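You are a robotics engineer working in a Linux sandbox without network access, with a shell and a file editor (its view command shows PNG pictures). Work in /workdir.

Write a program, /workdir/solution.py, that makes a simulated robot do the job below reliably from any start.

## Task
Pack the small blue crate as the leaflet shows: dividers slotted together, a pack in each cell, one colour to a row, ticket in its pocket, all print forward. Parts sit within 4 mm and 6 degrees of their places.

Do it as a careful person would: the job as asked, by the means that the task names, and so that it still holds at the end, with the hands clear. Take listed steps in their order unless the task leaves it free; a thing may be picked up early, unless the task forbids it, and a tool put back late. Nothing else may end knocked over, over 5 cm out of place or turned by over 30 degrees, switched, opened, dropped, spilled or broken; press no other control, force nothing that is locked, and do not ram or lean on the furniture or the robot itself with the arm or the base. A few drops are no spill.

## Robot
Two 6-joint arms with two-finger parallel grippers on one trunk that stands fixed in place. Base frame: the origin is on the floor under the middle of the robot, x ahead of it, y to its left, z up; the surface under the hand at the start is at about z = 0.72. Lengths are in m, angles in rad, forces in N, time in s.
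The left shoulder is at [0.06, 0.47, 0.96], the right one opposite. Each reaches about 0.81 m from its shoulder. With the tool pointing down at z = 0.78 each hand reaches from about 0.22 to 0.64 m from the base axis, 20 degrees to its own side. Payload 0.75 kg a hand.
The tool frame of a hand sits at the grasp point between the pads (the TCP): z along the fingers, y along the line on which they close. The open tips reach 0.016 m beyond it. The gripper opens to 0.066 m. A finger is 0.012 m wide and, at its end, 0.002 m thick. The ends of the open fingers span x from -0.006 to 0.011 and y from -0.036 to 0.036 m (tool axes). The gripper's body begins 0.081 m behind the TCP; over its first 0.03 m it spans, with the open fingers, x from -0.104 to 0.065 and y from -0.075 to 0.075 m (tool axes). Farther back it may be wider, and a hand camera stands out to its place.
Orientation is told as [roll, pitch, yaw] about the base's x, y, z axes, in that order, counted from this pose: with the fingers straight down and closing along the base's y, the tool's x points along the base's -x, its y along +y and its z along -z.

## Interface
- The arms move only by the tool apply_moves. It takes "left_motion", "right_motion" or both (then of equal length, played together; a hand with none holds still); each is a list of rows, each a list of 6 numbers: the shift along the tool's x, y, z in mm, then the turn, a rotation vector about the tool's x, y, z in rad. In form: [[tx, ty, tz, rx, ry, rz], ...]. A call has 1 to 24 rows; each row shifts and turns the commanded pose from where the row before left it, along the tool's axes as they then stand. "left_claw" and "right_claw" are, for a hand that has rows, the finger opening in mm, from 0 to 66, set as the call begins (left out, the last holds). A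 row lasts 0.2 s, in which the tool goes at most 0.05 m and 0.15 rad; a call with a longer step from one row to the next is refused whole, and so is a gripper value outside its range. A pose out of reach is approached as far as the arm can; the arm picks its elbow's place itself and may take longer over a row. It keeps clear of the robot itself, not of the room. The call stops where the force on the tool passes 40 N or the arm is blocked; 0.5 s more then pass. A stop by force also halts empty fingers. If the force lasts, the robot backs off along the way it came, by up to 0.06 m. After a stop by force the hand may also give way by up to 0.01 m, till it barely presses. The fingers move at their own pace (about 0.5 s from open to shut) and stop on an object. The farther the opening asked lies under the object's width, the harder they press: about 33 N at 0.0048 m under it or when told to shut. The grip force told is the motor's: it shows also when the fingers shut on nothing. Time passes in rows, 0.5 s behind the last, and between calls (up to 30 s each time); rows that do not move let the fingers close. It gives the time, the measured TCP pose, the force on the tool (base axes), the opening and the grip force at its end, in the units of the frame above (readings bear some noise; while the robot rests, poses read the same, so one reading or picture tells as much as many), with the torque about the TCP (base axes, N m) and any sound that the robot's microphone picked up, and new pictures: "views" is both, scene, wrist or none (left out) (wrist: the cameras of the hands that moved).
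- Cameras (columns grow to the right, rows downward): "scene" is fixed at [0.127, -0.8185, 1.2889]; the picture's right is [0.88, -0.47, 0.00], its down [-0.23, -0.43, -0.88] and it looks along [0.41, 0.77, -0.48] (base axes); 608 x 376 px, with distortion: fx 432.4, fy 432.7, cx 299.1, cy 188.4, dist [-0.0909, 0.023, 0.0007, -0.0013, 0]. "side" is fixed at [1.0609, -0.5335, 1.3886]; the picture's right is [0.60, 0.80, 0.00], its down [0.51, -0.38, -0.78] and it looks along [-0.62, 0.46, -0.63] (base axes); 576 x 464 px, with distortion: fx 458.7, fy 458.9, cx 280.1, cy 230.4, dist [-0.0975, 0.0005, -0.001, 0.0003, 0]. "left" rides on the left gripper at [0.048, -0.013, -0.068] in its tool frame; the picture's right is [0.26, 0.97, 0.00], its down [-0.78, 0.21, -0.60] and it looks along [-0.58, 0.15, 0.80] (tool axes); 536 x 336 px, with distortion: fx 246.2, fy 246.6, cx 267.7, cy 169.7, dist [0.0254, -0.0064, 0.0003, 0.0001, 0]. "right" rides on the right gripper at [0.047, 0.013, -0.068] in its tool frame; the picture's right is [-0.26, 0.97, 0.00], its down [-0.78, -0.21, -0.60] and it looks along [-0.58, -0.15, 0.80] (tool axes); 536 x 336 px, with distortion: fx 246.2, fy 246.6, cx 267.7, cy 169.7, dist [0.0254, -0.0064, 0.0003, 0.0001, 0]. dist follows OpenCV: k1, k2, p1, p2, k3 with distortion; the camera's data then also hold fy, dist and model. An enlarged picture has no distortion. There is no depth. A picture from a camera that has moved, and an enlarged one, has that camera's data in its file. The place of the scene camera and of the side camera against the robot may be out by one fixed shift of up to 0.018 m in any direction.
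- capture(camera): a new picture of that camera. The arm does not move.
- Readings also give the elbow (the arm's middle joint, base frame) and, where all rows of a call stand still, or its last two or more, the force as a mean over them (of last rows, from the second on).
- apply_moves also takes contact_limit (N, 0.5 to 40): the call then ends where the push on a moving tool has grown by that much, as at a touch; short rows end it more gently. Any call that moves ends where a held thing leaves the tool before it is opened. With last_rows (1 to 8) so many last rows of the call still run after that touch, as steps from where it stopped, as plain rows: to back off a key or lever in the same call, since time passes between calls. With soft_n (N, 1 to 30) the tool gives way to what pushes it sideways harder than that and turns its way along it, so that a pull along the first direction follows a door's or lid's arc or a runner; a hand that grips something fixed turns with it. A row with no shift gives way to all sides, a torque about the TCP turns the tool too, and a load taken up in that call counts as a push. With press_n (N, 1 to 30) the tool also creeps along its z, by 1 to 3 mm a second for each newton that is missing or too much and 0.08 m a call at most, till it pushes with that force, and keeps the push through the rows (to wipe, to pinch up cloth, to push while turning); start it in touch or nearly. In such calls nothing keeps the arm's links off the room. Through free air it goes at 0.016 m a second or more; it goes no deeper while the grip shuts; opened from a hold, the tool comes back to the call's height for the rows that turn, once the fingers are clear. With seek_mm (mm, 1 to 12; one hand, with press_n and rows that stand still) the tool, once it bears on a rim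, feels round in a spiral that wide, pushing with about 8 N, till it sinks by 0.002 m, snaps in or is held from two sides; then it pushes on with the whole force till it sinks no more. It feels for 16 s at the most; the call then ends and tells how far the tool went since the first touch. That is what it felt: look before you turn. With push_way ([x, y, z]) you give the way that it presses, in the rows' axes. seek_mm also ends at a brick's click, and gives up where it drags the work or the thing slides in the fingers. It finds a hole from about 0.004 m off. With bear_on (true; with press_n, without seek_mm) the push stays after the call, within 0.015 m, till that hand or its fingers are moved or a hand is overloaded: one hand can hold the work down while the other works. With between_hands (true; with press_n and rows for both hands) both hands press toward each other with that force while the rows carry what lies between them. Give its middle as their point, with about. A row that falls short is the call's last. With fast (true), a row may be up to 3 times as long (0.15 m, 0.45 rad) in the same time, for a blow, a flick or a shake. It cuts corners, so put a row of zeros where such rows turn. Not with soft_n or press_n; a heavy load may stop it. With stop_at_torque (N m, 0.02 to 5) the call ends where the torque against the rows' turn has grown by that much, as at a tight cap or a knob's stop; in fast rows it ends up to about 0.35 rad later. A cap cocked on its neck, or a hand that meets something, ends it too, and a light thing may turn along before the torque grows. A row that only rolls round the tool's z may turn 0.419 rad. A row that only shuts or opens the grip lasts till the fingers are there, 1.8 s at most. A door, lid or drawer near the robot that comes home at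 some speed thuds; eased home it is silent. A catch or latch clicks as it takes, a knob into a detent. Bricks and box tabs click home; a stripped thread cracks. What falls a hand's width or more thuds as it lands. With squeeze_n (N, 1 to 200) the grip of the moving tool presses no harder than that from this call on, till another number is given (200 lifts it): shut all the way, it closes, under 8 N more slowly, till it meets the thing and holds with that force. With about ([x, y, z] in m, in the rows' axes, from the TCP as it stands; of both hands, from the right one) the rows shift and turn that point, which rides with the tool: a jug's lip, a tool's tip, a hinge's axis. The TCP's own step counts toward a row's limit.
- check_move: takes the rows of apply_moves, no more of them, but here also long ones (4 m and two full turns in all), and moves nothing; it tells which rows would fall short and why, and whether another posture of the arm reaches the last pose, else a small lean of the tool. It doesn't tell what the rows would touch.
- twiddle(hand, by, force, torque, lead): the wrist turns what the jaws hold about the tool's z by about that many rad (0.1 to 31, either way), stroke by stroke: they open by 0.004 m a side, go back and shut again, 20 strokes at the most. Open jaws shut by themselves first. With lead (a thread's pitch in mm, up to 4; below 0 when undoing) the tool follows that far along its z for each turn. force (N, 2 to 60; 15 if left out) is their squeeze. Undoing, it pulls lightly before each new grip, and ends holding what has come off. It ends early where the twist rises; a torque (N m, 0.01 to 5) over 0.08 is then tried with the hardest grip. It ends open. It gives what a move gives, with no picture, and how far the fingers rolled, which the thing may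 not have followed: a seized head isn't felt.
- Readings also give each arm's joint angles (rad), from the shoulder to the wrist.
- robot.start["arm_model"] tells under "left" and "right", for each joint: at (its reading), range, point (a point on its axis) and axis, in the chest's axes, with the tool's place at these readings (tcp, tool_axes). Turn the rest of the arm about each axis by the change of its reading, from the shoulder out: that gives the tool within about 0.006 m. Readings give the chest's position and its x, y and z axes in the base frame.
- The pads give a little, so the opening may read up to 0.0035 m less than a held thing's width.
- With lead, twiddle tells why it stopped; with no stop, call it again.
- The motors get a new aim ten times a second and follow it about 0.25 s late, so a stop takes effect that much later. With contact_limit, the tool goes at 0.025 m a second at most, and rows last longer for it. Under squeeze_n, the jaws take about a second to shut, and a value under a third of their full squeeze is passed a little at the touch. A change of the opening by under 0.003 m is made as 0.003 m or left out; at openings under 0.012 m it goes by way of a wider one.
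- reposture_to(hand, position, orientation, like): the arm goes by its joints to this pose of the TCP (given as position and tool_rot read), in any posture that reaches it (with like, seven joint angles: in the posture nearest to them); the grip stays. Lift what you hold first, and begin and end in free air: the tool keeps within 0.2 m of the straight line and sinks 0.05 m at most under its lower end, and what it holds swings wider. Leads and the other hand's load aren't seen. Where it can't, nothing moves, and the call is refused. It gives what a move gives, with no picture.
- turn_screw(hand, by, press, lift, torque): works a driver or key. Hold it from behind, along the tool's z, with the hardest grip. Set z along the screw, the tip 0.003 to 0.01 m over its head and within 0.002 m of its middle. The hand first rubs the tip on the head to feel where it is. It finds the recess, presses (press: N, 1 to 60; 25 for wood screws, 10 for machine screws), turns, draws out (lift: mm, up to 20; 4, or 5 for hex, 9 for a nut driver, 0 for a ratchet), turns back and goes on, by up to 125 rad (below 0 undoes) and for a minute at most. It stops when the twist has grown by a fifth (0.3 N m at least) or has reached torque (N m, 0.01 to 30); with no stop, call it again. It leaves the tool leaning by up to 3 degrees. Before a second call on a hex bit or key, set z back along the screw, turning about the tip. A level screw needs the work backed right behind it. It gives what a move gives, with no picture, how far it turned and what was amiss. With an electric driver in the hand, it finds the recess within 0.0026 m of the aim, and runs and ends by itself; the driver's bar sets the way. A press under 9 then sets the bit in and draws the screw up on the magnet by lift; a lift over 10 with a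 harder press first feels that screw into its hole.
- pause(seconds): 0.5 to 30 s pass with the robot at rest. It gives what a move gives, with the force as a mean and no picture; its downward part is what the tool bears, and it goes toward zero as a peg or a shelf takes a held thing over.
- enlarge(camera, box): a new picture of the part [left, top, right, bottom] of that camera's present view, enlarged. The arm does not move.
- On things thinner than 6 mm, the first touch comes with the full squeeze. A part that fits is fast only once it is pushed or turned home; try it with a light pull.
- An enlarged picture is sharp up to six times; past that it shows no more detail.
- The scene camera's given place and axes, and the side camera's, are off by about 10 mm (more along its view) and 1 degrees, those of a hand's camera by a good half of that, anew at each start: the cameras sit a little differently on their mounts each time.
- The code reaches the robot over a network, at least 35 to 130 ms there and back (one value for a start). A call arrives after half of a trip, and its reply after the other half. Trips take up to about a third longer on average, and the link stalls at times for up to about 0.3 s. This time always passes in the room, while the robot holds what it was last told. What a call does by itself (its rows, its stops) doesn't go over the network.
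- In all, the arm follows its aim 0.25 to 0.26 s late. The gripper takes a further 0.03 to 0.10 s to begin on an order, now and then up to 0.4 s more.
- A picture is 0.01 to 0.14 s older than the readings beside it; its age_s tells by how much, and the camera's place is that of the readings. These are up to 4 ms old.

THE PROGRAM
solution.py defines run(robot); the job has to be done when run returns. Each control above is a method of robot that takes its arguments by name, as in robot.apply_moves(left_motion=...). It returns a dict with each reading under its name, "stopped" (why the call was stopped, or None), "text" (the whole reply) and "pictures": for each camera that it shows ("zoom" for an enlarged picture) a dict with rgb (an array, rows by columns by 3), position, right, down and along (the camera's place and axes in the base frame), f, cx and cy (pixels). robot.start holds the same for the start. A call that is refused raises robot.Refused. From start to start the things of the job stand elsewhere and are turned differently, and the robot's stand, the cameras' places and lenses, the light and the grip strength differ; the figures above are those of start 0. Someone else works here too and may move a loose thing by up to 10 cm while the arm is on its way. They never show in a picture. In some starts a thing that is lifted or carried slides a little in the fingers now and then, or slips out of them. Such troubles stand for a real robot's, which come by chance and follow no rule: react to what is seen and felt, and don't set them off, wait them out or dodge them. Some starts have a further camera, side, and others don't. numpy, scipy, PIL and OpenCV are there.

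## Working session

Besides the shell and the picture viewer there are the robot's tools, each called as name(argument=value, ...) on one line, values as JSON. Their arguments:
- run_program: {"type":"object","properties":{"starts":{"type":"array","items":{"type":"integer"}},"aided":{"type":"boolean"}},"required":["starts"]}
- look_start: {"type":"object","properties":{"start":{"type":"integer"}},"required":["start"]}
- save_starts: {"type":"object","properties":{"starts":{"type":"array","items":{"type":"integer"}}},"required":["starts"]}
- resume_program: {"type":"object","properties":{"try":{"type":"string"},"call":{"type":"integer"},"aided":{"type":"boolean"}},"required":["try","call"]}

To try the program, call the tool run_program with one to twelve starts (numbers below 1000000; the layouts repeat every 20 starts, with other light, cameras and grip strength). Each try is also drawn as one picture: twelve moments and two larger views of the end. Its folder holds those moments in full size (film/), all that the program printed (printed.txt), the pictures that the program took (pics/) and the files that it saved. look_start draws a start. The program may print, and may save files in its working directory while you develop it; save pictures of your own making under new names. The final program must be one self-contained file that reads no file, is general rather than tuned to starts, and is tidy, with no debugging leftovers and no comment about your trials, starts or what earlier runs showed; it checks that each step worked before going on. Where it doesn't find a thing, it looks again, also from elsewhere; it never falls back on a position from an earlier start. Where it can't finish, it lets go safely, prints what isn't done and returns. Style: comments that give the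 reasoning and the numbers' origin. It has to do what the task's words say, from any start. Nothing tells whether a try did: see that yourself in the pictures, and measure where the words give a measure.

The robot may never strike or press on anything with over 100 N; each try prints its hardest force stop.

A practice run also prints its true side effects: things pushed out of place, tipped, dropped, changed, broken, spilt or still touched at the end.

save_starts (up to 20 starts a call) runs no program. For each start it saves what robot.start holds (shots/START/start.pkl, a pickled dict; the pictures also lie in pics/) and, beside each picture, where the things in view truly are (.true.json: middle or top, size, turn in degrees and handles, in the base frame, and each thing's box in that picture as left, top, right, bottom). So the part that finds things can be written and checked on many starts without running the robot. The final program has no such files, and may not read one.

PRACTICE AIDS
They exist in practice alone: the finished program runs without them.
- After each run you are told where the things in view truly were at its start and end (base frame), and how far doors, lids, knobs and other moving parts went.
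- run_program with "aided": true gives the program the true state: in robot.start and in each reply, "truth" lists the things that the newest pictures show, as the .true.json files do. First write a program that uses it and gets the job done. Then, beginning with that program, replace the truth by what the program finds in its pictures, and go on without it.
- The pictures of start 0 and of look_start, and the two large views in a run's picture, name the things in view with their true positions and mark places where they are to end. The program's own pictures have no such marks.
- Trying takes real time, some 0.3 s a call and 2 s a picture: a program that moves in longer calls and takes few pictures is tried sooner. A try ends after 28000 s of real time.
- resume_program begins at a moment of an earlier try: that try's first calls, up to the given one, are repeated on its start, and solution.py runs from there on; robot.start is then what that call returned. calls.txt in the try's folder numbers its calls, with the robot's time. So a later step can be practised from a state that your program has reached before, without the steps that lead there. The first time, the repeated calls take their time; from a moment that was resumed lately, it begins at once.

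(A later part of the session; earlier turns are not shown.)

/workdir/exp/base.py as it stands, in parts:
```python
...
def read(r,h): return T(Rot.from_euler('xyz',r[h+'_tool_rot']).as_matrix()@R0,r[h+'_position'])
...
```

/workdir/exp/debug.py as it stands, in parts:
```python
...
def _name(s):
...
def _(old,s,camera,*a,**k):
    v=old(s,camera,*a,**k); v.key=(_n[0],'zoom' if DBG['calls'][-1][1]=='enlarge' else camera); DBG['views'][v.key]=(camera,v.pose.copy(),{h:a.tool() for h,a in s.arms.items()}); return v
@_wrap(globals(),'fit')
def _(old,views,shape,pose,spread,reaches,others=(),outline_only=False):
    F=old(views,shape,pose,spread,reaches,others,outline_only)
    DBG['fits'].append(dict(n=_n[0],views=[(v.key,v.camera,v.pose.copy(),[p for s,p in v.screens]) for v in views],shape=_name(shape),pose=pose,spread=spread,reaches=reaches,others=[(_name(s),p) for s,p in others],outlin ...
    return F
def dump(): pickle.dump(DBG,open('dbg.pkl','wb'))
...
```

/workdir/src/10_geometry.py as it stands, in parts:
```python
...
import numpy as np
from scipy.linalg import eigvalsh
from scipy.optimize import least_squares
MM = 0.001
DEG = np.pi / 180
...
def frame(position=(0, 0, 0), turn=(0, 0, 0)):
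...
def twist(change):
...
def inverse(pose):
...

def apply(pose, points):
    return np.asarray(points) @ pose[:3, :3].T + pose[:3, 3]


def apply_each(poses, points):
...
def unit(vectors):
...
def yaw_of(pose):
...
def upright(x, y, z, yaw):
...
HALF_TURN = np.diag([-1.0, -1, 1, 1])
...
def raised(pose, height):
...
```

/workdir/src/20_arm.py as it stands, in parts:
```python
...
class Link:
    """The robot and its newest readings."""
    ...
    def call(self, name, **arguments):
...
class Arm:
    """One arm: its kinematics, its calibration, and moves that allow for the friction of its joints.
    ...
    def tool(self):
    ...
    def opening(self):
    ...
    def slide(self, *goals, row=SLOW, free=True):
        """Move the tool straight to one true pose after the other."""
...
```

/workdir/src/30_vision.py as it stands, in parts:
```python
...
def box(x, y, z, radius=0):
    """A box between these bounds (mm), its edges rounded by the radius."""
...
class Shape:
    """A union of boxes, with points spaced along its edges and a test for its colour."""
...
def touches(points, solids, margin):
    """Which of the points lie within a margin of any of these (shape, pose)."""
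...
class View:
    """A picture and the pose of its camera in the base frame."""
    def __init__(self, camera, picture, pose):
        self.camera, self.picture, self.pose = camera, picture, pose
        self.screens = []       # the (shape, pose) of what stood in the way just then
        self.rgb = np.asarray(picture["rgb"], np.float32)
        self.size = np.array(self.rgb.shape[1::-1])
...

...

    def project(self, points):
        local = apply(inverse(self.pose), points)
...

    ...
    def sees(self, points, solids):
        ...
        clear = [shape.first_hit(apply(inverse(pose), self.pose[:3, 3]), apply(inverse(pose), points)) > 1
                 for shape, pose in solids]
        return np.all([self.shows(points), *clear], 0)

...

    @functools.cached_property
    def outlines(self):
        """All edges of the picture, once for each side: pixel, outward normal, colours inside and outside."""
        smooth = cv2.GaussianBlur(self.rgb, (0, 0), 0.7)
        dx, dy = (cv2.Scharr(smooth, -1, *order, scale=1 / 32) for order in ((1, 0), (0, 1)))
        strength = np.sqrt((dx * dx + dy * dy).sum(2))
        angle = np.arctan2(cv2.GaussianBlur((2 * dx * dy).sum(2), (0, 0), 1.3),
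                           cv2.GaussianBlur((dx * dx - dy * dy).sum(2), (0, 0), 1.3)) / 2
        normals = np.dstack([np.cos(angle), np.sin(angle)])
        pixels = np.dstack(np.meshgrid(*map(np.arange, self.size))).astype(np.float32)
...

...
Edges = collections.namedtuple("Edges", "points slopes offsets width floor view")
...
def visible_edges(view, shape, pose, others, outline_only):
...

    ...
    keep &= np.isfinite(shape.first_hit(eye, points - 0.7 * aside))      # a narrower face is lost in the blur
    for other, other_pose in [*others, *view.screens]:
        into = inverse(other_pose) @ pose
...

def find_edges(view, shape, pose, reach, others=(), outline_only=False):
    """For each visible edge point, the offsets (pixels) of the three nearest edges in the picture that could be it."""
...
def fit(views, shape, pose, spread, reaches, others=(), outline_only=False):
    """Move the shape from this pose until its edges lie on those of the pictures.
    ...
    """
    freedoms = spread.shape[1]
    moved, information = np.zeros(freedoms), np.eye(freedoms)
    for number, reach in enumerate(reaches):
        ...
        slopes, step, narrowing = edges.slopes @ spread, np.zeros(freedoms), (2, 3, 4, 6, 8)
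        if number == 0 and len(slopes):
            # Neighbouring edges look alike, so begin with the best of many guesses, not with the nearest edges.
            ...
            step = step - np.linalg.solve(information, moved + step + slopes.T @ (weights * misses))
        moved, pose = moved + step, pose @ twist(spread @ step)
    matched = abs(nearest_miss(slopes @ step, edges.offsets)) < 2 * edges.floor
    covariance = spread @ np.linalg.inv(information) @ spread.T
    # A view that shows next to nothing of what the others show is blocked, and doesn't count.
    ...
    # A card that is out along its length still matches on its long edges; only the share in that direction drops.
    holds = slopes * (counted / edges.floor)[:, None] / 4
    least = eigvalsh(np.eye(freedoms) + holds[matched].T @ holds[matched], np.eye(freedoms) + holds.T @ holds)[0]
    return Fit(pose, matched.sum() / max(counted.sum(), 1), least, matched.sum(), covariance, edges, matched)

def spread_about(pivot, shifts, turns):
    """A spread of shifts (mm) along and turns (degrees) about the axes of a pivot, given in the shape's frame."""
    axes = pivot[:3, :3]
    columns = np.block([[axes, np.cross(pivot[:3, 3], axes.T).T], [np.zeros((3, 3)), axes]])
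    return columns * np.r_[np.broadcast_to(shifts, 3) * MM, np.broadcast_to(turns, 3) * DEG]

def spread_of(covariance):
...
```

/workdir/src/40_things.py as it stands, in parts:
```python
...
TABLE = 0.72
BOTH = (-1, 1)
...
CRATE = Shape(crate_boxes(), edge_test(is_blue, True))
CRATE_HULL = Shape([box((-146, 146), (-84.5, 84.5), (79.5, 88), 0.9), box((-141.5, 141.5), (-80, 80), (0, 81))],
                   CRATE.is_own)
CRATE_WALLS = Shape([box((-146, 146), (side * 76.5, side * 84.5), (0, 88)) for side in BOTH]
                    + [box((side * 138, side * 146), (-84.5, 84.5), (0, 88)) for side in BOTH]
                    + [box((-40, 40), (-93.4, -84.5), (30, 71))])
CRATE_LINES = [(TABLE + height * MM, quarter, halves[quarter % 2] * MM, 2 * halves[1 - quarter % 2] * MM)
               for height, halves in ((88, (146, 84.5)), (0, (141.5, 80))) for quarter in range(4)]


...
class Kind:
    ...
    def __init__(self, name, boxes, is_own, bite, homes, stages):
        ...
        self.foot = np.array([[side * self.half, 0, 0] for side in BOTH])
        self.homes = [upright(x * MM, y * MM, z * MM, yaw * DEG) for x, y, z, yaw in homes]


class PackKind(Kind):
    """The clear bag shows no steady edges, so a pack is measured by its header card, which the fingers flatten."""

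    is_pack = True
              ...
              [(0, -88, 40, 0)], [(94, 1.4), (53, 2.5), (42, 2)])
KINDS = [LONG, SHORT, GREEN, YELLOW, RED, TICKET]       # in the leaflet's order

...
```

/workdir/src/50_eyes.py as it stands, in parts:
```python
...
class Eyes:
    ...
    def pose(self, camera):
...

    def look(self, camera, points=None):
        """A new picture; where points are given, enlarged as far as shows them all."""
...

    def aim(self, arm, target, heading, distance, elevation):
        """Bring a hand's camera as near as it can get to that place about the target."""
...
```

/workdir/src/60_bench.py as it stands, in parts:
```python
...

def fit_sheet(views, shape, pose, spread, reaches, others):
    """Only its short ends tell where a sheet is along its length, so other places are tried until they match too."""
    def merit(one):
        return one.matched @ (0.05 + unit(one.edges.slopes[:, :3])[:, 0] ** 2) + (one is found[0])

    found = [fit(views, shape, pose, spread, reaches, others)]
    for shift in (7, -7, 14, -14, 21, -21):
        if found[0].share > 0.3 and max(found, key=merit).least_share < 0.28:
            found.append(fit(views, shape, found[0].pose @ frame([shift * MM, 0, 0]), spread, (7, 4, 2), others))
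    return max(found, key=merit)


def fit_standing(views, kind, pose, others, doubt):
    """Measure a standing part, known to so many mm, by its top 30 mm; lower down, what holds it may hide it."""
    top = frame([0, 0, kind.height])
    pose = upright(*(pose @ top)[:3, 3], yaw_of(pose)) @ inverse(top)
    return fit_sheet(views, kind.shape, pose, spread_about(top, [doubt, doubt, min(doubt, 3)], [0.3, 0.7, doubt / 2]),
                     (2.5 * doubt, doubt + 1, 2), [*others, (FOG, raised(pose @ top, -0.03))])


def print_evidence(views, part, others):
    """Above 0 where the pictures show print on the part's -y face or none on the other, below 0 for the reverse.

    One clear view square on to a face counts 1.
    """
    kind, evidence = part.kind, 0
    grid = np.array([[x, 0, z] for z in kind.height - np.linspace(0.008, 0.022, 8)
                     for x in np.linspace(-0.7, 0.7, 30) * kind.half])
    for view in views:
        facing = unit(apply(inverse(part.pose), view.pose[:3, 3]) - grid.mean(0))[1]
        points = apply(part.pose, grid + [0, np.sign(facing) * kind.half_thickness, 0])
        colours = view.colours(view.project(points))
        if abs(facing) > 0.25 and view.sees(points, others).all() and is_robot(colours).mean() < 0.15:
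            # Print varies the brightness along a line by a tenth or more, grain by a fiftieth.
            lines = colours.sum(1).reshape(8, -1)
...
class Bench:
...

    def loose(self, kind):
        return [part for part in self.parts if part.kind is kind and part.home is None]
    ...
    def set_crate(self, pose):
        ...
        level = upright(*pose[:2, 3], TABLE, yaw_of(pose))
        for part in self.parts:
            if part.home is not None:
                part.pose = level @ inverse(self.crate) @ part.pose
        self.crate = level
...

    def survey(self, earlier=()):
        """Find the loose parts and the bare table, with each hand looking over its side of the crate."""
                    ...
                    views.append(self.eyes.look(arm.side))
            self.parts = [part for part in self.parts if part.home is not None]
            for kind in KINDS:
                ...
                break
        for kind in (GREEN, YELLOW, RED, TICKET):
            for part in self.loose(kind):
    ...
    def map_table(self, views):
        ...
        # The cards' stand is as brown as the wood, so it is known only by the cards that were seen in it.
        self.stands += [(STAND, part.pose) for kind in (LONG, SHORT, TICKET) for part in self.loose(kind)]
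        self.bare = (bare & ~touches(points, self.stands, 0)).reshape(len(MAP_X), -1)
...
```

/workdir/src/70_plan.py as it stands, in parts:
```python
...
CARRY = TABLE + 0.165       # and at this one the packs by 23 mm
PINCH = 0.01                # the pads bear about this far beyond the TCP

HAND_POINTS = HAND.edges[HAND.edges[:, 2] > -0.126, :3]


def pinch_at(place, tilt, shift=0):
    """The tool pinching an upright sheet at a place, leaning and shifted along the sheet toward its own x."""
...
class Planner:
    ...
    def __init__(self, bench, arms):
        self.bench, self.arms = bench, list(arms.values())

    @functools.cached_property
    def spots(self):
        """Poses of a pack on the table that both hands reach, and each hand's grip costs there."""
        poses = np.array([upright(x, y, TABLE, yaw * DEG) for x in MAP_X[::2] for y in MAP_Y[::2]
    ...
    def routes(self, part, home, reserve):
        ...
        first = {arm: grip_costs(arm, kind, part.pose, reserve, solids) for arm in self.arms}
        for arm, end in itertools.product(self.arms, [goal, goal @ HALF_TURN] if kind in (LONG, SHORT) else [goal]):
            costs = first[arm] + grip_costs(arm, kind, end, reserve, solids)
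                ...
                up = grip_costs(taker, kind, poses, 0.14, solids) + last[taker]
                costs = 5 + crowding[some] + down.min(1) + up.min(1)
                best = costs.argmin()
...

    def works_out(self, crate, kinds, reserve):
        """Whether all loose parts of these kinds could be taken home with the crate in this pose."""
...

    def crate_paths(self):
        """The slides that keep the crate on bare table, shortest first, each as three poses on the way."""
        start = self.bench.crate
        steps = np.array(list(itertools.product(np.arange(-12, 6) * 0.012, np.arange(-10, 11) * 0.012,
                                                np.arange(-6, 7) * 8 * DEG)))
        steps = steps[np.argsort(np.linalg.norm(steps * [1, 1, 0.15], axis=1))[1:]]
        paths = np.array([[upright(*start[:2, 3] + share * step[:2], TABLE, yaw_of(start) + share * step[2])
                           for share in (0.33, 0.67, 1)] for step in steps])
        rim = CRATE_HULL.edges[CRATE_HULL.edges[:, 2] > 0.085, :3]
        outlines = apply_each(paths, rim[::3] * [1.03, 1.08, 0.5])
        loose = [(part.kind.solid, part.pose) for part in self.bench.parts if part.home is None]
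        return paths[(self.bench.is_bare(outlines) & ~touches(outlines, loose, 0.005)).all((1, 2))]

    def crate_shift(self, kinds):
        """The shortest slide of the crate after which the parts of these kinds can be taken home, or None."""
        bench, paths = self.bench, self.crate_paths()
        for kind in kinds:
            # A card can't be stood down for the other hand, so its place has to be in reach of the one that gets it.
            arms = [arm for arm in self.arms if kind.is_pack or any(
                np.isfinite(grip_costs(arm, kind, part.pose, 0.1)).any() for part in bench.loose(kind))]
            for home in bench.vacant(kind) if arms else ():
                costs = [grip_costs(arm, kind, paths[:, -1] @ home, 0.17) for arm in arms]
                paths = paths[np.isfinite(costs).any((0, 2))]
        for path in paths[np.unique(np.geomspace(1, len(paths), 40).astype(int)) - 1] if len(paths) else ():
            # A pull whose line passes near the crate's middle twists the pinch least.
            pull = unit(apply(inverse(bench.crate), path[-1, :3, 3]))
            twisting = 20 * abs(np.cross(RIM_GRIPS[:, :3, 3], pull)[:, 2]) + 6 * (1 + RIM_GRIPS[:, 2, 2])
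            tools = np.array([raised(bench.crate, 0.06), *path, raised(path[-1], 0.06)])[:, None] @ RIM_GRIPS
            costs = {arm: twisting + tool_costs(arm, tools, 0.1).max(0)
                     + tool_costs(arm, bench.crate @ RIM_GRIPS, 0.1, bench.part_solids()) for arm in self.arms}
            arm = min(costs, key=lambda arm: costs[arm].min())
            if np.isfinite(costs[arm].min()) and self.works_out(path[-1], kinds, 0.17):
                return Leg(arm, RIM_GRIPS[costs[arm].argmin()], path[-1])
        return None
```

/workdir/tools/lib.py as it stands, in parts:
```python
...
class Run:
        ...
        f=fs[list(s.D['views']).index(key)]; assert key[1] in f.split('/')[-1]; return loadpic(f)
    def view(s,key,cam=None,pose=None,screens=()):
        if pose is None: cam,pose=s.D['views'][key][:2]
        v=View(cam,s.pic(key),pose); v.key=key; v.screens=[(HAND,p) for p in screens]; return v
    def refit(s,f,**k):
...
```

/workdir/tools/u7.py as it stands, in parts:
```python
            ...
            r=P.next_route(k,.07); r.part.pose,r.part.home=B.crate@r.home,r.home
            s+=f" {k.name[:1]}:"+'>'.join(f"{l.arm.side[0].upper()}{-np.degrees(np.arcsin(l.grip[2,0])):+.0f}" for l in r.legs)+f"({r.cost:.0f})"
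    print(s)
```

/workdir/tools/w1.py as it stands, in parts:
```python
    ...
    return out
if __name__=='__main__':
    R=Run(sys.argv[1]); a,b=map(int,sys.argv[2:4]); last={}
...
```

```bash
cd /workdir; for r in 108 107 100; do echo == $r; grep -E "stands|aloft| from " runs/013_start$r/log.txt | awk '/ from /{printf "\n%s ", substr($0,1,17); f=1} /stands/{ if(f){sub(/.*stands/,""); printf "%s |",$0; f=0}} /aloft/{sub(/.*grip/,""); printf "%s",$0}' | head -8; done
```

```text
== 108

[77] long divider  0.0 -0.2 -0.9 0.1 -0.4 0.1 0.79 0.07/92 | 0.5 0.0 -0.0 0.2 0.2 0.5 2 0.78 0.51/695
[121] long divide  -9.8 1.7 -0.7 0.1 -0.1 0.2 0.70 0.08/80 | 9.6 0.0 4.1 0.2 -0.2 0.4 2 0.79 0.43/671
[170] short divid  4.8 1.2 2.4 -0.1 0.2 0.4 0.98 0.71/58 | 7.9 -0.1 -4.1 -0.2 -1.2 0.3 2 0.73 0.31/479
[228] short divid  6.0 1.0 1.7 -0.0 0.1 0.4 1.00 1.00/61 | 6.7 -0.0 -2.6 -0.1 -0.2 0.3 2 0.76 0.58/488
[268] green pack   -0.1 0.1 0.5 0.1 0.1 0.1 0.73 0.24/74 | 1.2 0.1 0.7 -0.3 0.4 -0.3 2 0.59 0.37/127
[308] green pack   0.5 0.3 -0.1 0.0 0.1 0.1 0.95 0.84/76 | -0.6 0.2 -0.8 -0.1 0.3 0.2 2 0.72 0.53/110
[333] green pack   0.4 -0.5 -1.2 -0.1 -0.1 -0.2 0.99 0.97/77 | -1.8 0.2 2.6 -0.2 0.0 0.3 2 0.77 0.43/136
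== 107

[76] long divider  -0.5 0.1 1.1 -0.1 0.1 0.1 0.80 0.30/98 | 0.7 0.4 -3.7 -0.1 0.3 0.1 2 0.66 0.32/531
[127] long divide  0.9 -1.5 1.7 0.0 -0.3 0.2 0.87 0.28/104 | -0.3 0.1 2.5 0.0 -0.2 0.0 2 0.68 0.33/524
[181] short divid  -0.6 -1.7 0.1 0.0 0.0 0.2 0.97 0.70/56 | 1.8 0.6 1.3 0.1 0.1 0.1 2 0.68 0.47/418
[229] short divid  -1.1 -2.2 -0.4 0.1 0.1 0.2 0.98 0.96/58 | 1.1 0.2 0.8 -0.1 0.3 0.1 2 0.67 0.42/371
[301] green pack   0.1 0.5 0.5 -0.0 -0.0 0.1 0.94 0.92/74 | 1.1 -0.9 -0.5 -0.0 0.3 -0.3 14 0.63 0.20/74
[325] green pack   -0.5 0.3 0.9 0.1 -0.0 -0.3 0.89 0.56/84 | 1.5 0.1 -2.2 0.1 0.3 0.1 2 0.80 0.63/128
[363] green pack   0.9 0.3 -0.1 -0.0 -0.2 0.5 0.81 0.50/61 | 2.4 -0.9 -3.0 -0.0 -4.3 -0.7 14 0.58 0.10/66
== 100

[78] long divider  -1.4 -0.1 0.4 -0.0 -0.3 0.1 0.82 0.16/97 | 2.2 0.7 -6.2 -0.1 -0.5 0.6 2 0.73 0.40/626
[146] long divide  -0.9 -0.2 -0.3 0.0 -0.2 0.0 0.85 0.32/100 | 1.4 -0.2 0.8 -0.1 0.1 0.5 2 0.76 0.45/617
[204] short divid  -1.1 -1.5 -0.2 0.1 0.0 0.1 0.98 0.95/58 | 1.8 0.4 -3.7 -0.0 -1.0 0.5 14 0.73 0.19/520
[246] short divid  -3.9 -1.8 3.0 0.1 -0.3 0.2 0.98 0.71/58 | 2.2 0.6 0.4 0.0 -0.4 0.5 14 0.73 0.17/526
[284] green pack   0.8 -0.3 0.3 -0.1 -0.0 -0.0 0.99 0.96/80 | -0.7 0.7 -1.0 -0.0 -0.2 -0.3 2 0.82 0.58/111
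[308] green pack   -1.1 -0.6 -0.4 -0.1 0.1 0.0 0.98 0.95/79 | 1.1 1.2 -1.1 -0.0 0.7 0.4 2 0.67 0.31/154
```

```bash
cd /workdir; cat tools/show.py tools/ed.py; grep -E "stands" runs/013_start108/log.txt | head -8 | cut -c1-7 | tr '\n' ' '
```

```text
from lib import *
# show.py run n [shape-substring] [crop px]
R=Run(sys.argv[1]); ims=[]; crop=int(sys.argv[4]) if len(sys.argv)>4 else 0; want=sys.argv[3] if len(sys.argv)>3 else '.'
for n in map(int,sys.argv[2].split(',')):
    f=[f for f in R.fits if f['n']==n and want in f['shape']]; f=f[0] if want=='CRATE' else f[-1]
    views,F=R.refit(f); print(n,f['shape'],'%.2f/%d'%(F.share,F.count),sh(inverse(f['pose'])@F.pose))
    for v in views:
        k=np.array([u is v for u in F.edges.view],bool); txt='%d %s %d/%d'%(n,v.camera,F.matched[k].sum(),k.sum())
        if crop:
            s=400/crop; im=draw(v,[F],s); c=v.project(apply(F.pose,eval(f['shape']).edges[:,:3])).clip(0,v.size).mean(0)*s
            im=np.pad(im,((200,200),(200,200),(0,0)))[int(c[1])+40:int(c[1])+360,int(c[0]):int(c[0])+400].copy(); cv2.putText(im,txt,(3,14),0,.5,(0,255,255),1); ims.append(im)
        else: ims.append(draw(v,[F],1.3,txt))
grid(ims,len(views) if crop else min(2,len(ims)))
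def sub(f,*pairs):
    f=f if '/' in f else __import__('glob').glob(f'/workdir/src/{f}*')[0]; s=open(f).read()
    for a,b in zip(pairs[::2],pairs[1::2]):
        assert s.count(a)==1,(s.count(a),a); s=s.replace(a,b)
    open(f,'w').write(s)
def between(f,a,b,new):
    f=f if '/' in f else __import__('glob').glob(f'/workdir/src/{f}*')[0]; s=open(f).read()
    assert s.count(a)==1,(s.count(a),a); i=s.index(a); j=s.index(b,i+1) if b else len(s)
    open(f,'w').write(s[:i]+new+s[j:])
[82]    [120]   [125]   [169]   [173]   [227]   [232]   [267]   
```

```bash
cd /workdir/tools; python - <<'E'
from ed import *
sub('10',
'''def apply(pose, points):''',
'''def carried(pose):
    """The matrix that takes a small change of this pose into the axes in which the pose is given."""
    axes = pose[:3, :3]
    return np.block([[axes, np.cross(pose[:3, 3], axes.T).T], [np.zeros((3, 3)), axes]])


def apply(pose, points):''')
sub('30',
'''        self.screens = []       # the (shape, pose) of what stood in the way just then
''','''        # In the camera's axes: the (shape, pose) of the hands that were in the way, and the spread of its own pose.
        self.hands, self.spread = [], np.zeros((6, 0))
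''',
'''    def project(self, points):''','''    def add_hand(self, shape, tool):
        self.hands.append((shape, inverse(self.pose) @ tool))

    def screens(self, solids):
        return [*solids, *((shape, self.pose @ pose) for shape, pose in self.hands)]

    def project(self, points):''',
'''                 for shape, pose in solids]
        return np.all(''','''                 for shape, pose in self.screens(solids)]
        return np.all(''',
'[*others, *view.screens]','view.screens(others)',
'''    axes = pivot[:3, :3]
    columns = np.block([[axes, np.cross(pivot[:3, 3], axes.T).T], [np.zeros((3, 3)), axes]])
    return columns * np.r_''','''    return carried(pivot) * np.r_''')
between('30','''    freedoms = spread.shape[1]
''','''        if number == 0 and len(slopes):''','''    # Where a camera's own pose is in doubt, the shape may lie that much differently in its view alone.
    apart = block_diag(*(carried(inverse(pose) @ view.pose) @ view.spread for view in views))
    spreads, poses = [np.c_[spread, rows] for rows in np.split(apart, len(views))], [pose] * len(views)
    freedoms = 6 + apart.shape[1]
    moved, information = np.zeros(freedoms), np.eye(freedoms)
    for number, reach in enumerate(reaches):
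        found = [find_edges(view, shape, seen, reach * MM, others, outline_only) for view, seen in zip(views, poses)]
        edges = Edges(*map(np.concatenate, zip(*found)))
        slopes = np.concatenate([some.slopes @ columns for some, columns in zip(found, spreads)])
        step, narrowing = np.zeros(freedoms), (2, 3, 4, 6, 8)
''')
sub('30','''        moved, pose = moved + step, pose @ twist(spread @ step)
''','''        moved, pose = moved + step, pose @ twist(spread @ step[:6])
        poses = [seen @ twist(columns @ step) for seen, columns in zip(poses, spreads)]
''',
'spread @ np.linalg.inv(information) @ spread.T','spread @ np.linalg.inv(information)[:6, :6] @ spread.T',
'''    holds = slopes * (counted / edges.floor)[:, None] / 4
    least = eigvalsh(np.eye(freedoms) + holds[matched].T @ holds[matched], np.eye(freedoms) + holds.T @ holds)[0]
''','''    holds = slopes[:, :6] * (counted / edges.floor)[:, None] / 4
    least = eigvalsh(np.eye(6) + holds[matched].T @ holds[matched], np.eye(6) + holds.T @ holds)[0]
''')
sub('10','from scipy.linalg import eigvalsh','from scipy.linalg import block_diag, eigvalsh')
s=open('../src/40_things.py').read()
s+='''

@functools.cache
def fingers(opening):
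    """The two fingers at an opening (mm), as their own camera sees them: they widen from the tips to the rail."""
    return Shape([box((-4 - 0.17 * back, 10 + 0.2 * back), (side * opening / 2, side * (opening / 2 + 0.45 * back)),
                      (16 - back, 26 - back)) for back in range(10, 90, 10) for side in BOTH], spacing=100)

'''
open('../src/40_things.py','w').write(s)
between('50','    def look(self, camera, points=None):','    def aim(','''    def picture(self, camera, points):
        whole = View(camera, self.pictures[camera], self.pose(camera))
        if points is not None:
            pixels = np.clip(whole.project(points), 0, whole.size)
            size = whole.size * max(1 / 6, *(np.ptp(pixels, axis=0) + 12) / whole.size)
            if size[0] < 0.8 * whole.size[0]:
                corner = np.clip((pixels.min(0) + pixels.max(0) - size) / 2, 0, whole.size - size)
                reply = self.link.call("enlarge", camera=camera, box=[*map(round, np.r_[corner, corner + size])])
                return reply["pictures"]["zoom"]
        return self.link.call("capture", camera=camera)["pictures"][camera]

    def look(self, camera, points=None):
        """A new view; where points are given, enlarged as far as shows them all."""
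        view = View(camera, self.picture(camera, points), self.pose(camera))
        for side, arm in self.arms.items():
            view.add_hand(fingers(round(arm.opening() / MM)) if side == camera else HAND, arm.tool())
        return view

''')
sub('../exp/debug.py',"[p for s,p in v.screens])","[(_name(s) or s.boxes[0,4],p) for s,p in v.hands],v.spread)",
"{h:a.tool() for h,a in s.arms.items()}); return v","{h:a.tool() for h,a in s.arms.items()}); return v")
sub('./lib.py','''    def view(s,key,cam=None,pose=None,screens=()):
        if pose is None: cam,pose=s.D['views'][key][:2]
        v=View(cam,s.pic(key),pose); v.key=key; v.screens=[(HAND,p) for p in screens]; return v''','''    def opening(s,n,h): return [c[3][h+'_grip_width'] for c in s.calls[:n] if h+'_grip_width' in c[3]][-1]
    def view(s,key,cam=None,pose=None,hands=(),spread=None):
        c,p0,tools=s.D['views'][key]; v=View(c,s.pic(key),p0); v.key=key
        for h,t in tools.items(): v.add_hand(fingers(round(s.opening(key[0],h)/MM)) if h==c else HAND,t)
        if pose is not None: v.pose=pose
        if spread is not None: v.spread=spread
        return v''')
E
grep -n "spread_about(\|spread_of" ../src/*.py | cut -c1-170; cat w7.py
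```

```text
../src/30_vision.py:256:def spread_about(pivot, shifts, turns):
../src/30_vision.py:261:def spread_of(covariance):
../src/50_eyes.py:23:    return fit([view], CRATE, crate, spread_about(inverse(crate) @ view.pose, doubt, doubt / 4), reaches, others)
../src/50_eyes.py:35:        rough = fit([plain], CRATE_HULL, upright(x, y, TABLE, yaw), spread_about(np.eye(4), 15, 4),
../src/50_eyes.py:37:        found.append(fit([view], CRATE, rough.pose, spread_about(np.eye(4), 4, 1), (5, 3, 2)))
../src/50_eyes.py:159:                loose = np.c_[spread_about(inverse(one.pose) @ shot.view.pose, 0.4, 0.1),
../src/50_eyes.py:160:                              spread_about(np.eye(4), 4 * doubt, 2 * doubt)]
../src/60_bench.py:37:    return fit_sheet(views, kind.shape, pose, spread_about(top, [doubt, doubt, min(doubt, 3)], [0.3, 0.7, doubt / 2]),
../src/60_bench.py:113:            return fit(views, CRATE, pose, spread_about(np.eye(4), [3, 3, 0], [0, 0, 1]), (7, 3), self.part_solids())
../src/80_hands.py:63:            spread = spread_about(pinch, [doubt, 1, doubt], [0.4, doubt, 0.7])
from lib import *
ims=[]
for nm in sys.argv[1:]:
  R=Run(nm); S=[]
  for i,f in enumerate(R.fits):
    if f['shape']=='CRATE' and len(f['views'])>2:
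        g=R.fits[i+1]; S.append(g['share'])
        if g['share']<.45 and (nm[-3:]!='100' or f['n']<360):
            v=R.view(*g['views'][0]); oth=[(eval(n),p) for n,p in g['others']]
            F=fit_camera(v,g['pose'],3,(12,6,3,2),oth); tool=R.D['views'][v.key][2][v.camera]
            print(nm,f['n'],v.camera,'%.2f/%d -> %.2f/%d'%(g['share'],g['count'],F.share,F.count),sh(inverse(tool)@g['pose']@inverse(F.pose)@tool).round(1)); ims.append(draw(v,[F],.9,str(f['n'])))
  print(np.percentile(S,[10,50,90]))
grid(ims[:9],3)
```

```bash
cd /workdir/tools; python - <<'E'
from ed import *
between('60','def fit_sheet(','def print_evidence','''def fit_sheet(views, shape, pose, spread, reaches, others):
    """Only its short ends tell where a sheet is along its length, so other places are tried until they match too."""
    def ends(one):
        return one.matched @ (0.05 + unit(one.edges.slopes[:, :3])[:, 0] ** 2)

    first = fit(views, shape, pose, spread, reaches, others)
    for shift in (7, -7, 14, -14, 21, -21) if first.share > 0.3 and first.least_share < 0.25 else ():
        other = fit(views, shape, first.pose @ frame([shift * MM, 0, 0]), spread, (7, 4, 2), others)
        if other.least_share >= 0.25 and ends(other) > ends(first) + 1:
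            return other
    return first


def fit_standing(views, kind, pose, others, doubt):
    """Measure a standing part, known to so many mm, by its top 30 mm; lower down, what holds it may hide it."""
    top = frame([0, 0, kind.height])
    pose = upright(*(pose @ top)[:3, 3], yaw_of(pose)) @ inverse(top)
    return fit_sheet(views, kind.shape, pose, spread_about(top, [doubt, doubt, doubt / 2], [0.3, 0.7, doubt / 2]),
                     (2.5 * doubt, doubt + 1, 2), [*others, (FOG, raised(pose @ top, -0.03))])


def fit_held(views, kind, pose, pinch, others):
    """Measure a pinched part: it may have slid and turned between the fingers, but hardly across them."""
    found = []
    for doubt, reaches in ((2, (6, 3, 2)), (7, (18, 10, 5, 2)), (14, (35, 18, 10, 5, 2))):
        spread = spread_about(frame(pinch), [doubt, 1.5, doubt], [0.4, doubt, 0.7])
        found.append(fit_sheet(views, kind.pinched, pose, spread, reaches, others))
        if found[-1].share > 0.55 and found[-1].least_share > 0.3:
            break
    # A wider search finds some match more easily, so it has to be clearly better.
    return found[np.argmax([one.share * one.count * 0.87 ** number for number, one in enumerate(found)])]


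''')
sub('60','''    def survey(self, earlier=()):''','''    def place_view(self, view):
        """Set a view's pose, and how sure that is, by the crate in its picture. A calibrated arm is good to 2 mm."""
        spread = spread_about(np.eye(4), 2, 0.4)
        found = fit([view], CRATE, self.crate, spread, (7, 3, 2), self.part_solids())
        if found.share > 0.3 and found.count > 40:
            view.pose, spread = self.crate @ inverse(found.pose) @ view.pose, spread_of(found.covariance)
        view.spread = carried(inverse(view.pose) @ self.crate) @ spread
        view.note = '%.2f/%d' % (found.share, found.count)

    def survey(self, earlier=()):''')
E
cat > x3.py <<'E'
from lib import *
def say(*a): print(*a)
_sh=sh
drop=[a[1:] for a in sys.argv if a[0]=='-']
for nm in [a for a in sys.argv[1:] if a[0]!='-']:
  R=Run(nm); out=[]; t=time.time(); S=[]
  for i,f in enumerate(R.fits):
    if f['shape']=='CRATE' and len(f['views'])>2:
        G=[g for g in R.fits[i:i+60] if g['n']==f['n'] and g['shape']!='CRATE']
        if not G or any(n=='FOG' for n,p in G[0]['others']): continue
        g=G[0]; kind=eval(g['shape'].split('.')[0]); views=[R.view(v[0]) for v in f['views'] if v[1] not in drop]
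        B=Bench(None); B.crate=f['pose']; oth=[(eval(n),p) for n,p in f['others']]; B.part_solids=lambda:oth
        B.track_crate(views)
        for v in views: B.place_view(v)
        tool=R.D['views'][views[0].key][2][views[0].camera]
        F=fit_held(views,kind,g['pose'],apply(inverse(g['pose'])@tool,[0,0,PINCH]),[(eval(n),p) for n,p in g['others']])
        old=max(G,key=lambda g:g['share']*g['count']); oc=upright(*f['out'][:2,3],TABLE,yaw_of(f['out']))
        d=sh(inverse(inverse(oc)@old['out'])@inverse(B.crate)@F.pose); S.append((F.share,F.least_share,float(views[0].note[:4]),*abs(d[:3]),*np.sqrt(np.diag(F.covariance))[:3]*1000))
        if abs(d[:3]).max()>1.5 or F.share<.55 or F.least_share<.2: print(f['n'],kind.name[:6],' '.join(v.note for v in views),'| %.2f/%d -> %.2f %.2f/%d'%(old['share'],old['count'],F.share,F.least_share,F.count),d.round(1))
  print(nm,len(S),'%.0fs'%(time.time()-t)); print(np.percentile(S,[5,50,95],axis=0))
E
(python x3.py 013_start100 013_start107 > /tmp/a.txt &  python x3.py 013_start108 > /tmp/b.txt; wait; cat /tmp/a.txt /tmp/b.txt)
```

```text
238 short  0.85/132 0.65/477 0.73/738 0.83/768 | 0.64/208 -> 0.89 0.80/175 [-3.6 -0.   0.  -0.1 -0.1 -0.1]
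332 green  0.94/83 0.67/465 0.78/686 0.86/752 | 0.69/146 -> 0.82 0.49/121 [ 4.  -0.  -0.2 -0.1 -1.2 -0.4]
340 green  0.87/128 0.68/466 0.78/682 0.84/744 | 0.58/137 -> 0.79 0.51/118 [-7.6 -1.2  1.7 -0.4  1.4 -0. ]
350 green  0.84/160 0.69/484 0.77/669 0.85/802 | 0.58/132 -> 0.74 0.45/116 [-1.9 -0.3  0.2 -0.1  2.   0. ]
357 green  0.89/131 0.67/474 0.76/675 0.83/726 | 0.71/141 -> 0.79 0.48/117 [ 1.7  0.   0.4  0.  -1.4 -0.3]
367 green  0.85/157 0.68/479 0.77/676 0.84/732 | 0.56/138 -> 0.82 0.47/128 [-14.2  -1.1   2.8  -0.2   2.9  -0. ]
377 green  0.94/47 0.67/470 0.77/695 0.85/749 | 0.65/131 -> 0.81 0.48/116 [ 9.6 -1.   1.  -0.4  0.2 -0.1]
387 green  0.83/115 0.68/467 0.77/671 0.87/778 | 0.55/136 -> 0.82 0.43/127 [-8.9 -1.3  3.3 -0.1  1.7 -0.4]
397 green  0.85/88 0.69/476 0.77/666 0.85/743 | 0.62/132 -> 0.75 0.41/113 [ 5.4 -0.5  0.  -0.3  0.8  0.1]
407 green  0.84/115 0.67/469 0.78/681 0.84/747 | 0.61/142 -> 0.78 0.37/124 [-1.1 -0.7  2.3 -0.  -0.3 -0.2]
417 green  0.86/156 0.70/463 0.77/670 0.86/797 | 0.51/134 -> 0.89 0.49/107 [-11.2  -1.3   0.8  -0.4   2.6   0.1]
430 green  0.85/138 0.69/475 0.76/676 0.83/731 | 0.57/137 -> 0.83 0.42/127 [ 4.6 -1.5  3.  -0.4  1.8  0.1]
436 green  0.85/123 0.69/485 0.76/669 0.83/725 | 0.66/145 -> 0.84 0.42/124 [ 1.8  0.  -0.1 -0.1 -0.4 -0.1]
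444 green  0.88/128 0.69/487 0.76/664 0.83/729 | 0.62/135 -> 0.82 0.51/124 [-9.7 -1.3  2.9 -0.2  2.1 -0.2]
013_start100 40 46s
[[0.75 0.37 0.73 0.01 0.01 0.01 0.1  0.09 0.1 ]
 [0.82 0.48 0.84 0.21 0.06 0.15 0.48 0.22 0.27]
 [0.89 0.73 0.94 9.76 1.29 2.94 2.54 0.76 0.62]]
273 short  0.82/27 0.80/752 0.79/801 0.72/448 | 0.71/118 -> 0.84 0.36/106 [ 4.2 -0.  -0.   0.  -0.   0. ]
278 short  0.73/22 0.82/774 0.77/769 0.73/432 | 0.74/110 -> 0.84 0.15/97 [ 0.1 -0.1 -0.1  0.  -0.1  0.1]
288 short  0.78/21 0.82/793 0.78/782 0.71/419 | 0.69/115 -> 0.85 0.21/94 [ 7.6  0.1  0.1  0.   0.1 -0.1]
293 short  0.62/13 0.80/763 0.78/781 0.71/412 | 0.70/114 -> 0.84 0.15/91 [ 0.  -0.1 -0.   0.  -0.   0. ]
315 green  0.29/6 0.75/723 0.78/866 0.80/911 | 0.63/74 -> 0.64 0.08/44 [-2.1  0.2  0.8  0.   0.3  0.1]
320 green  0.00/0 0.81/823 0.82/967 0.81/942 | 0.61/83 -> 0.59 0.04/47 [-1.2  0.1 -0.5  0.   0.6  0. ]
377 green  0.40/4 0.76/661 0.76/789 0.80/771 | 0.61/67 -> 0.66 0.19/49 [-0.4  0.4  4.  -0.  -1.8  0.2]
447 green  0.33/7 0.73/598 0.77/732 0.79/684 | 0.66/67 -> 0.77 0.49/48 [-2.3  0.1  2.3 -0.   1.   0. ]
452 green  0.00/0 0.77/651 0.80/812 0.78/692 | 0.68/101 -> 0.70 0.36/54 [ 2.2 -0.1 -1.2 -0.  -0.8  0. ]
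013_start107 49 69s
[[0.66 0.15 0.   0.01 0.01 0.   0.12 0.12 0.08]
 [0.74 0.53 0.75 0.05 0.05 0.03 0.56 0.51 0.18]
 [0.88 0.76 0.83 2.25 0.18 1.12 3.47 0.85 1.25]]
200 short  0.86/120 0.74/522 0.79/767 0.74/943 | 0.72/188 -> 0.84 0.33/178 [ 3.   0.1 -0.   0.  -0.   0. ]
210 short  0.76/111 0.73/512 0.79/790 0.74/929 | 0.77/200 -> 0.78 0.34/170 [ 2.   0.2  0.   0.1 -0.   0.1]
220 short  0.81/111 0.74/524 0.81/827 0.75/947 | 0.82/205 -> 0.86 0.38/164 [ 2.2 -0.  -0.  -0.   0.  -0. ]
493 yellow 0.68/176 0.71/361 0.76/541 0.72/845 | 0.62/191 -> 0.76 0.63/158 [ 2.3  0.5 -0.5  0.4 -0.7 -0.1]
611 red pa 0.86/54 0.71/343 0.73/485 0.72/830 | 0.46/132 -> 0.72 0.35/91 [ 1.6  0.  -0.1  0.1 -0.6  0. ]
845 ticket 0.23/6 0.70/329 0.66/285 0.70/642 | 0.68/68 -> 0.72 0.10/54 [-0.6 -0.4 -1.   0.1  0.6 -0.2]
865 ticket 0.29/7 0.71/331 0.68/297 0.69/633 | 0.65/64 -> 0.85 0.51/47 [ 0.4 -1.  -2.   0.   0.   0.2]
013_start108 84 103s
[[0.65 0.3  0.26 0.01 0.01 0.01 0.15 0.09 0.12]
 [0.78 0.47 0.74 0.42 0.11 0.09 1.14 0.67 0.28]
 [0.85 0.69 0.86 1.6  0.5  0.67 1.73 0.88 0.52]]
```

```bash
cd /workdir/tools; python - <<'E'
from ed import *
between('40','CRATE_WALLS = ','CRATE_LINES','''CRATE_WALLS = Shape([box((-146, 146), (side * 76.5, side * 84.5), (0, 88)) for side in BOTH]
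                    + [box((side * 138, side * 146), (-84.5, 84.5), (0, 88)) for side in BOTH]
                    + [box((x * 40.7, x * 51.3), (y * 71.5, y * 76.5), (0, 66)) for x in BOTH for y in BOTH]
                    + [box((x * 133, x * 138), (y * 20.2, y * 30.8), (0, 66)) for x in BOTH for y in BOTH]
                    + [box((-40, 40), (-93.4, -84.5), (30, 71))])
''')
sub('70','''PINCH = 0.01                # the pads bear about this far beyond the TCP
''','''PINCH = 0.01                # the pads bear about this far beyond the TCP

# Costs weigh risks; a grip that leans by 28 degrees counts 1. These are for standing a pack down for a new grip,
# for sliding the crate, and for a part that can't get home without a further slide.
RELAY, SLIDE, STUCK = 5, 15, 30
''','costs = 5 + crowding','costs = RELAY + crowding')
between('70','    def works_out(','    def crate_paths','''    def total_cost(self, crate):
        """What all remaining routes would cost with the crate in this pose; infinite if there is no first one."""
        trial, total = copy.copy(self), 0
        trial.bench = bench = copy.copy(self.bench)
        bench.parts = [copy.copy(part) for part in bench.parts]
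        bench.set_crate(crate)
        for kind in KINDS:
            while bench.loose(kind) and (route := trial.next_route(kind, 0.1)):
                route.part.pose, route.part.home = crate @ route.home, route.home
                total += route.cost
            if bench.loose(kind):
                total += STUCK * len(bench.loose(kind)) if len(bench.packed()) > len(self.bench.packed()) else np.inf
        return total

    def rough_costs(self, crates):
        """The same for many poses at once, by reach alone."""
        bench, total = self.bench, np.zeros(len(crates))
        for kind in filter(bench.loose, KINDS):
            firsts = [np.min([grip_costs(arm, kind, part.pose, 0.1, bench.solids(part)) for part in bench.loose(kind)], 0)
                      for arm in self.arms]
            for home in bench.vacant(kind):
                clear = ~touches(apply_each(home @ grips_of(kind)[0], HAND_POINTS), [(CRATE_WALLS, np.eye(4))], 0).any(1)
                costs = [np.minimum(first, RELAY if kind.is_pack else STUCK) + grip_costs(arm, kind, crates @ end, 0.1)
                         for arm, first in zip(self.arms, firsts) for end in kind.ways_round(home)]
                total += np.array(costs)[..., clear].min((0, 2), initial=STUCK)
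        return total

''')
between('70','    def crate_paths','xxxx' and None,'''    def crate_paths(self):
        """The slides that keep the crate on bare table, each as three poses on the way, and their costs."""
        start = self.bench.crate
        steps = np.array(list(itertools.product(np.arange(-14, 7) * 0.012, np.arange(-10, 11) * 0.012,
                                                np.arange(-6, 7) * 8 * DEG)))
        paths = np.array([[upright(*start[:2, 3] + share * step[:2], TABLE, yaw_of(start) + share * step[2])
                           for share in (0.33, 0.67, 1)] for step in steps])
        rim = CRATE_HULL.edges[CRATE_HULL.edges[:, 2] > 0.085, :3]
        outlines = apply_each(paths, rim[::3] * [1.03, 1.08, 0.5])
        loose = self.bench.part_solids(*self.bench.packed())
        clear = (self.bench.is_bare(outlines) & ~touches(outlines, loose, 0.005)).all((1, 2))
        return paths[clear], SLIDE + np.linalg.norm(steps[clear] * [60, 60, 9], axis=1)

    def rim_grip(self, path):
        """The hand and grip that can slide the crate along this path, or None."""
        bench = self.bench
        # A pull whose line passes near the crate's middle twists the pinch least.
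        pull = unit(apply(inverse(bench.crate), path[-1, :3, 3]))
        twisting = 20 * abs(np.cross(RIM_GRIPS[:, :3, 3], pull)[:, 2]) + 6 * (1 + RIM_GRIPS[:, 2, 2])
        tools = np.array([raised(bench.crate, 0.06), *path, raised(path[-1], 0.06)])[:, None] @ RIM_GRIPS
        costs = {arm: twisting + tool_costs(arm, tools, 0.1).max(0)
                 + tool_costs(arm, bench.crate @ RIM_GRIPS, 0.1, bench.part_solids())
                 + tool_costs(arm, path[-1] @ RIM_GRIPS, 0.1, bench.part_solids(*bench.packed())) for arm in self.arms}
        arm = min(costs, key=lambda arm: costs[arm].min())
        return Leg(arm, RIM_GRIPS[costs[arm].argmin()], path[-1]) if np.isfinite(costs[arm].min()) else None

    def crate_slide(self):
        """The slide of the crate that makes the rest of the job cheapest, or None where none pays."""
        best, least = None, self.total_cost(self.bench.crate)
        paths, costs = self.crate_paths()
        rough = costs + self.rough_costs(paths[:, -1])
        promising = np.argsort(rough)[:np.count_nonzero(rough < least)]
        # The first few are nearly alike, so the closer look skips more and more of them.
        for k in promising[np.unique(np.geomspace(1, len(promising), 16).astype(int)) - 1] if len(promising) else ():
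            leg = self.rim_grip(paths[k])
            if leg and rough[k] < least and (cost := costs[k] + self.total_cost(leg.goal)) < least:
                best, least = leg, cost
        return best
''')
sub('70','[goal, goal @ HALF_TURN] if kind in (LONG, SHORT) else [goal]','kind.ways_round(goal)',
'''        self.bench, self.arms = bench, list(arms.values())

    @functools.cached_property
    def spots(self):
''','''        self.bench, self.arms = bench, list(arms.values())
        self.spots = self.shared_spots()

    def shared_spots(self):
''')
sub('40','''for x, y, z, yaw in homes]
''','''for x, y, z, yaw in homes]

    def ways_round(self, home):
        """The dividers bear no print, so either way round will do for them."""
        return [home, home @ HALF_TURN] if self in DIVIDERS else [home]
''','''KINDS = [LONG, SHORT, GREEN, YELLOW, RED, TICKET]       # in the leaflet's order''','''DIVIDERS, PRINTED = [LONG, SHORT], [GREEN, YELLOW, RED, TICKET]
KINDS = DIVIDERS + PRINTED      # in the leaflet's order''')
sub('60','''    def loose(self, kind):''','''    def packed(self):
        return [part for part in self.parts if part.home is not None]

    def loose(self, kind):''','''        for part in self.parts:
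            if part.home is not None:
                part.pose = level''','''        for part in self.packed():
            part.pose = level''','self.parts = [part for part in self.parts if part.home is not None]','self.parts = self.packed()','for kind in (GREEN, YELLOW, RED, TICKET):','for kind in PRINTED:','for kind in (LONG, SHORT, TICKET) for','for kind in (*DIVIDERS, TICKET) for')
E
cat > y0.py <<'E'
# collect one bench state for each layout
from lib import *
out={}
for d in sorted(glob.glob('/workdir/runs/01*')+glob.glob('/workdir/runs/009*')):
    try: R=Run(d.split('/')[-1])
    except Exception as e: print(d,e); continue
    if R.D.get('states'): out[d.split('/')[-1]]=R.D['states'][0]; continue
    if not all(k in R.D for k in('errors','left','right','cal')): print(d,list(R.D)); continue
    L=Link(Replay(R)); arms={h:Arm(L,h) for h in('right','left')}; E=Eyes(L,arms)
    B=Bench(E); B.crate=R.D['crate']; B.parts=[Part(k,p) for k,p in truth_in(R,B.crate)]
    B.map_table([R.view(k) for k in R.D['left']+R.D['right']]+[R.view(*k) for k in R.D['cal']])
    out[d.split('/')[-1]]=dict(crate=B.crate,parts=[(KINDS.index(p.kind),p.pose,None) for p in B.parts],bare=B.bare,arms={h:(R.D['errors'][h],) for h in arms})
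pickle.dump(out,open('/workdir/tools/states.pkl','wb')); print(sorted(int(k.split('start')[1])%20 for k in out))
E
python y0.py
```

```text
/workdir/runs/009_start25 [Errno 2] No such file or directory: '/workdir/runs/009_start25/dbg.pkl'
/workdir/runs/009_start4 [Errno 2] No such file or directory: '/workdir/runs/009_start4/dbg.pkl'
/workdir/runs/009_start48 [Errno 2] No such file or directory: '/workdir/runs/009_start48/dbg.pkl'
/workdir/runs/010_start20 ['calls', 'fits', 'views', 'ev', 'crate', 'errors', 'left', 'left20', 'right', 'right20']
/workdir/runs/010_start23 ['calls', 'fits', 'views', 'ev', 'crate', 'errors', 'left', 'left20', 'right', 'right20']
/workdir/runs/010_start38 ['calls', 'fits', 'views', 'ev', 'crate', 'errors', 'left', 'left20', 'right', 'right20']
/workdir/runs/010_start45 ['calls', 'fits', 'views', 'ev']
/workdir/runs/010_start50 ['calls', 'fits', 'views', 'ev']
/workdir/runs/010_start59 ['calls', 'fits', 'views', 'ev', 'crate', 'errors', 'left', 'left20', 'right', 'right20']
/workdir/runs/010_start71 ['calls', 'fits', 'views', 'ev']
/workdir/runs/010_start82 ['calls', 'fits', 'views', 'ev', 'crate', 'errors', 'left', 'left20', 'right', 'right20']
/workdir/runs/013_start104 ['calls', 'fits', 'views', 'ev', 'start', 'cams', 'states']
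[0, 0, 1, 2, 3, 5, 5, 7, 8, 11, 12, 12, 15]
```

```bash
cd /workdir/tools; cat > y1.py <<'E'
from lib import *
SS=pickle.load(open('/workdir/tools/states.pkl','rb'))
class Rb: start=pickle.load(open('/workdir/shots/0/start.pkl','rb'))
def setup(S,T=I4):
    L=Link(Rb); arms={h:Arm(L,h) for h in('right','left')}; E=Eyes(L,arms)
    for h in arms: arms[h].errors=S['arms'][h][0]
    B=Bench(E); B.crate=T@S['crate']; B.parts=[Part(KINDS[k],T@p) for k,p,h in S['parts']]; B.bare=S['bare']
    B.bare=B.is_bare(apply(inverse(T),np.array([[[x,y,TABLE] for y in MAP_Y] for x in MAP_X])))
    return B,Planner(B,arms)
def play(B,P):
    t=time.time(); s='%.0f'%P.total_cost(B.crate); slides=0
    for k in KINDS:
        while B.loose(k):
            r=P.next_route(k,.07); leg=P.crate_slide() if r is None or not B.packed() else None
            if leg:
                s+=f' [{leg.arm.side[0].upper()}{(sh(leg.goal)-sh(B.crate))[:2].round()} {sh(inverse(B.crate)@leg.goal)[5]:.0f} -> {P.total_cost(leg.goal):.0f}]'; B.set_crate(leg.goal); slides+=1
                if slides>4: return s+' LOOP'
                continue
            if r is None: return s+' FAIL '+k.name
            r.part.pose,r.part.home=B.crate@r.home,r.home
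            s+=f" {k.name[:1]}:"+'>'.join(f"{l.arm.side[0].upper()}{-np.degrees(np.arcsin(l.grip[2,0])):+.0f}".replace('-0','').replace('+0','') for l in r.legs)+(f"({r.cost:.0f})" if r.cost>1.5 else '')
    return s+' %.0fs'%(time.time()-t)
if __name__=='__main__':
  for nm,S in SS.items():
    if len(sys.argv)<2 or nm in sys.argv: print(nm,play(*setup(S)))
E
python y1.py
```

```text
011_start0 72 [R[-132.   12.] 16 -> 29] l:R l:R s:R s:R g:L+12 g:L+36(4) g:L>R-24(7) y:L+12 y:L+24(3) y:L>R-24(7) r:L r:L+24(2) r:L>R-24(7) t:R 72s
011_start11 inf [R[-84. -36.] 0 -> 16] l:R+12(2) l:R+12 s:R s:R+12(3) g:L+12 g:L+36(4) g:L y:L+12 y:L+24(3) y:L r:L r:L+24(2) r:L t:R 32s
011_start12 26 l:R l:R s:R-12 s:R g:L>R+12(6) g:L>R+12(6) g:L>R+12(6) y:L-36(4) y:L-24(2) y:L r:L-12 r:L r:L t:R-12 19s
011_start15 51 l:R-12 l:R s:R-12(2) s:R g:L>R+12(6) g:L>R(5) g:L>R(5) y:R-36(5) y:L>R+12(5) y:L-24(3) r:L+48(10) r:L-24(3) r:L-12 t:R-24(4) 50s
011_start3 inf [L[-120.  -48.] 0 -> 40] l:R-24(3) l:R+12 s:R+12 s:R-24(6) g:L+24(3) g:L>R-48(14) g:L+12 y:L+24 y:L+36(5) y:L r:L+12 r:L+36(4) r:L t:R 17s
011_start5 48 l:R l:R s:R s:R g:L>R+12(6) g:L>R(5) g:L+24>R(6) y:L>R+12(5) y:R-24(4) y:L>R(5) r:L>R+12(5) r:L>R(5) r:L>R(5) t:R 13s
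012_start12 29 l:R l:R s:R-12 s:R g:L>R+12(6) g:L>R+12(6) g:L>R+12(6) y:L-36(4) y:L-24(2) y:L r:L-12 r:L r:L t:R+12(4) 21s
012_start5 49 l:R l:R s:R s:R g:L>R+12(6) g:L>R(5) g:L+24>R(6) y:L>R+12(5) y:L>R(5) y:L>R(5) r:L>R+12(5) r:L>R(5) r:L>R(5) t:R 13s
013_start100 72 [R[-156.   24.] 8 -> 26] l:R l:R s:R s:R g:L+12 g:L+24(3) g:L>R+24(7) y:L y:L+24(2) y:L>R+24(7) r:L r:L+24 r:L-36(5) t:R 59s
013_start101 43 l:R l:R s:R s:R g:L>R+24(7) g:L+36(4) g:L+12 y:L>R+12(5) y:L>R(5) y:L+36(4) r:L>R(5) r:L>R(5) r:L>R(5) t:R 46s
013_start102 34 l:R+12(2) l:R s:R-12 s:R g:L+48(7) g:L+24(2) g:L y:L>R+24(7) y:L+24(3) y:L+12 r:L>R+12(5) r:L+36(5) r:L-24 t:R 17s
013_start107 49 l:R l:R s:R-12 s:R g:L>R+24(7) g:L>R(5) g:L>R(5) y:L>R+12(6) y:L>R(5) y:L>R(5) r:L>R+12(5) r:L>R(5) r:L>R(5) t:R 20s
013_start108 42 l:R-12 l:R s:R-12 s:R g:L+36(6) g:L>R-24(6) g:L>R(5) y:L+24(3) y:R-36(4) y:L>R(5) r:L+24 r:L+36(5) r:L>R(5) t:R 20s
```

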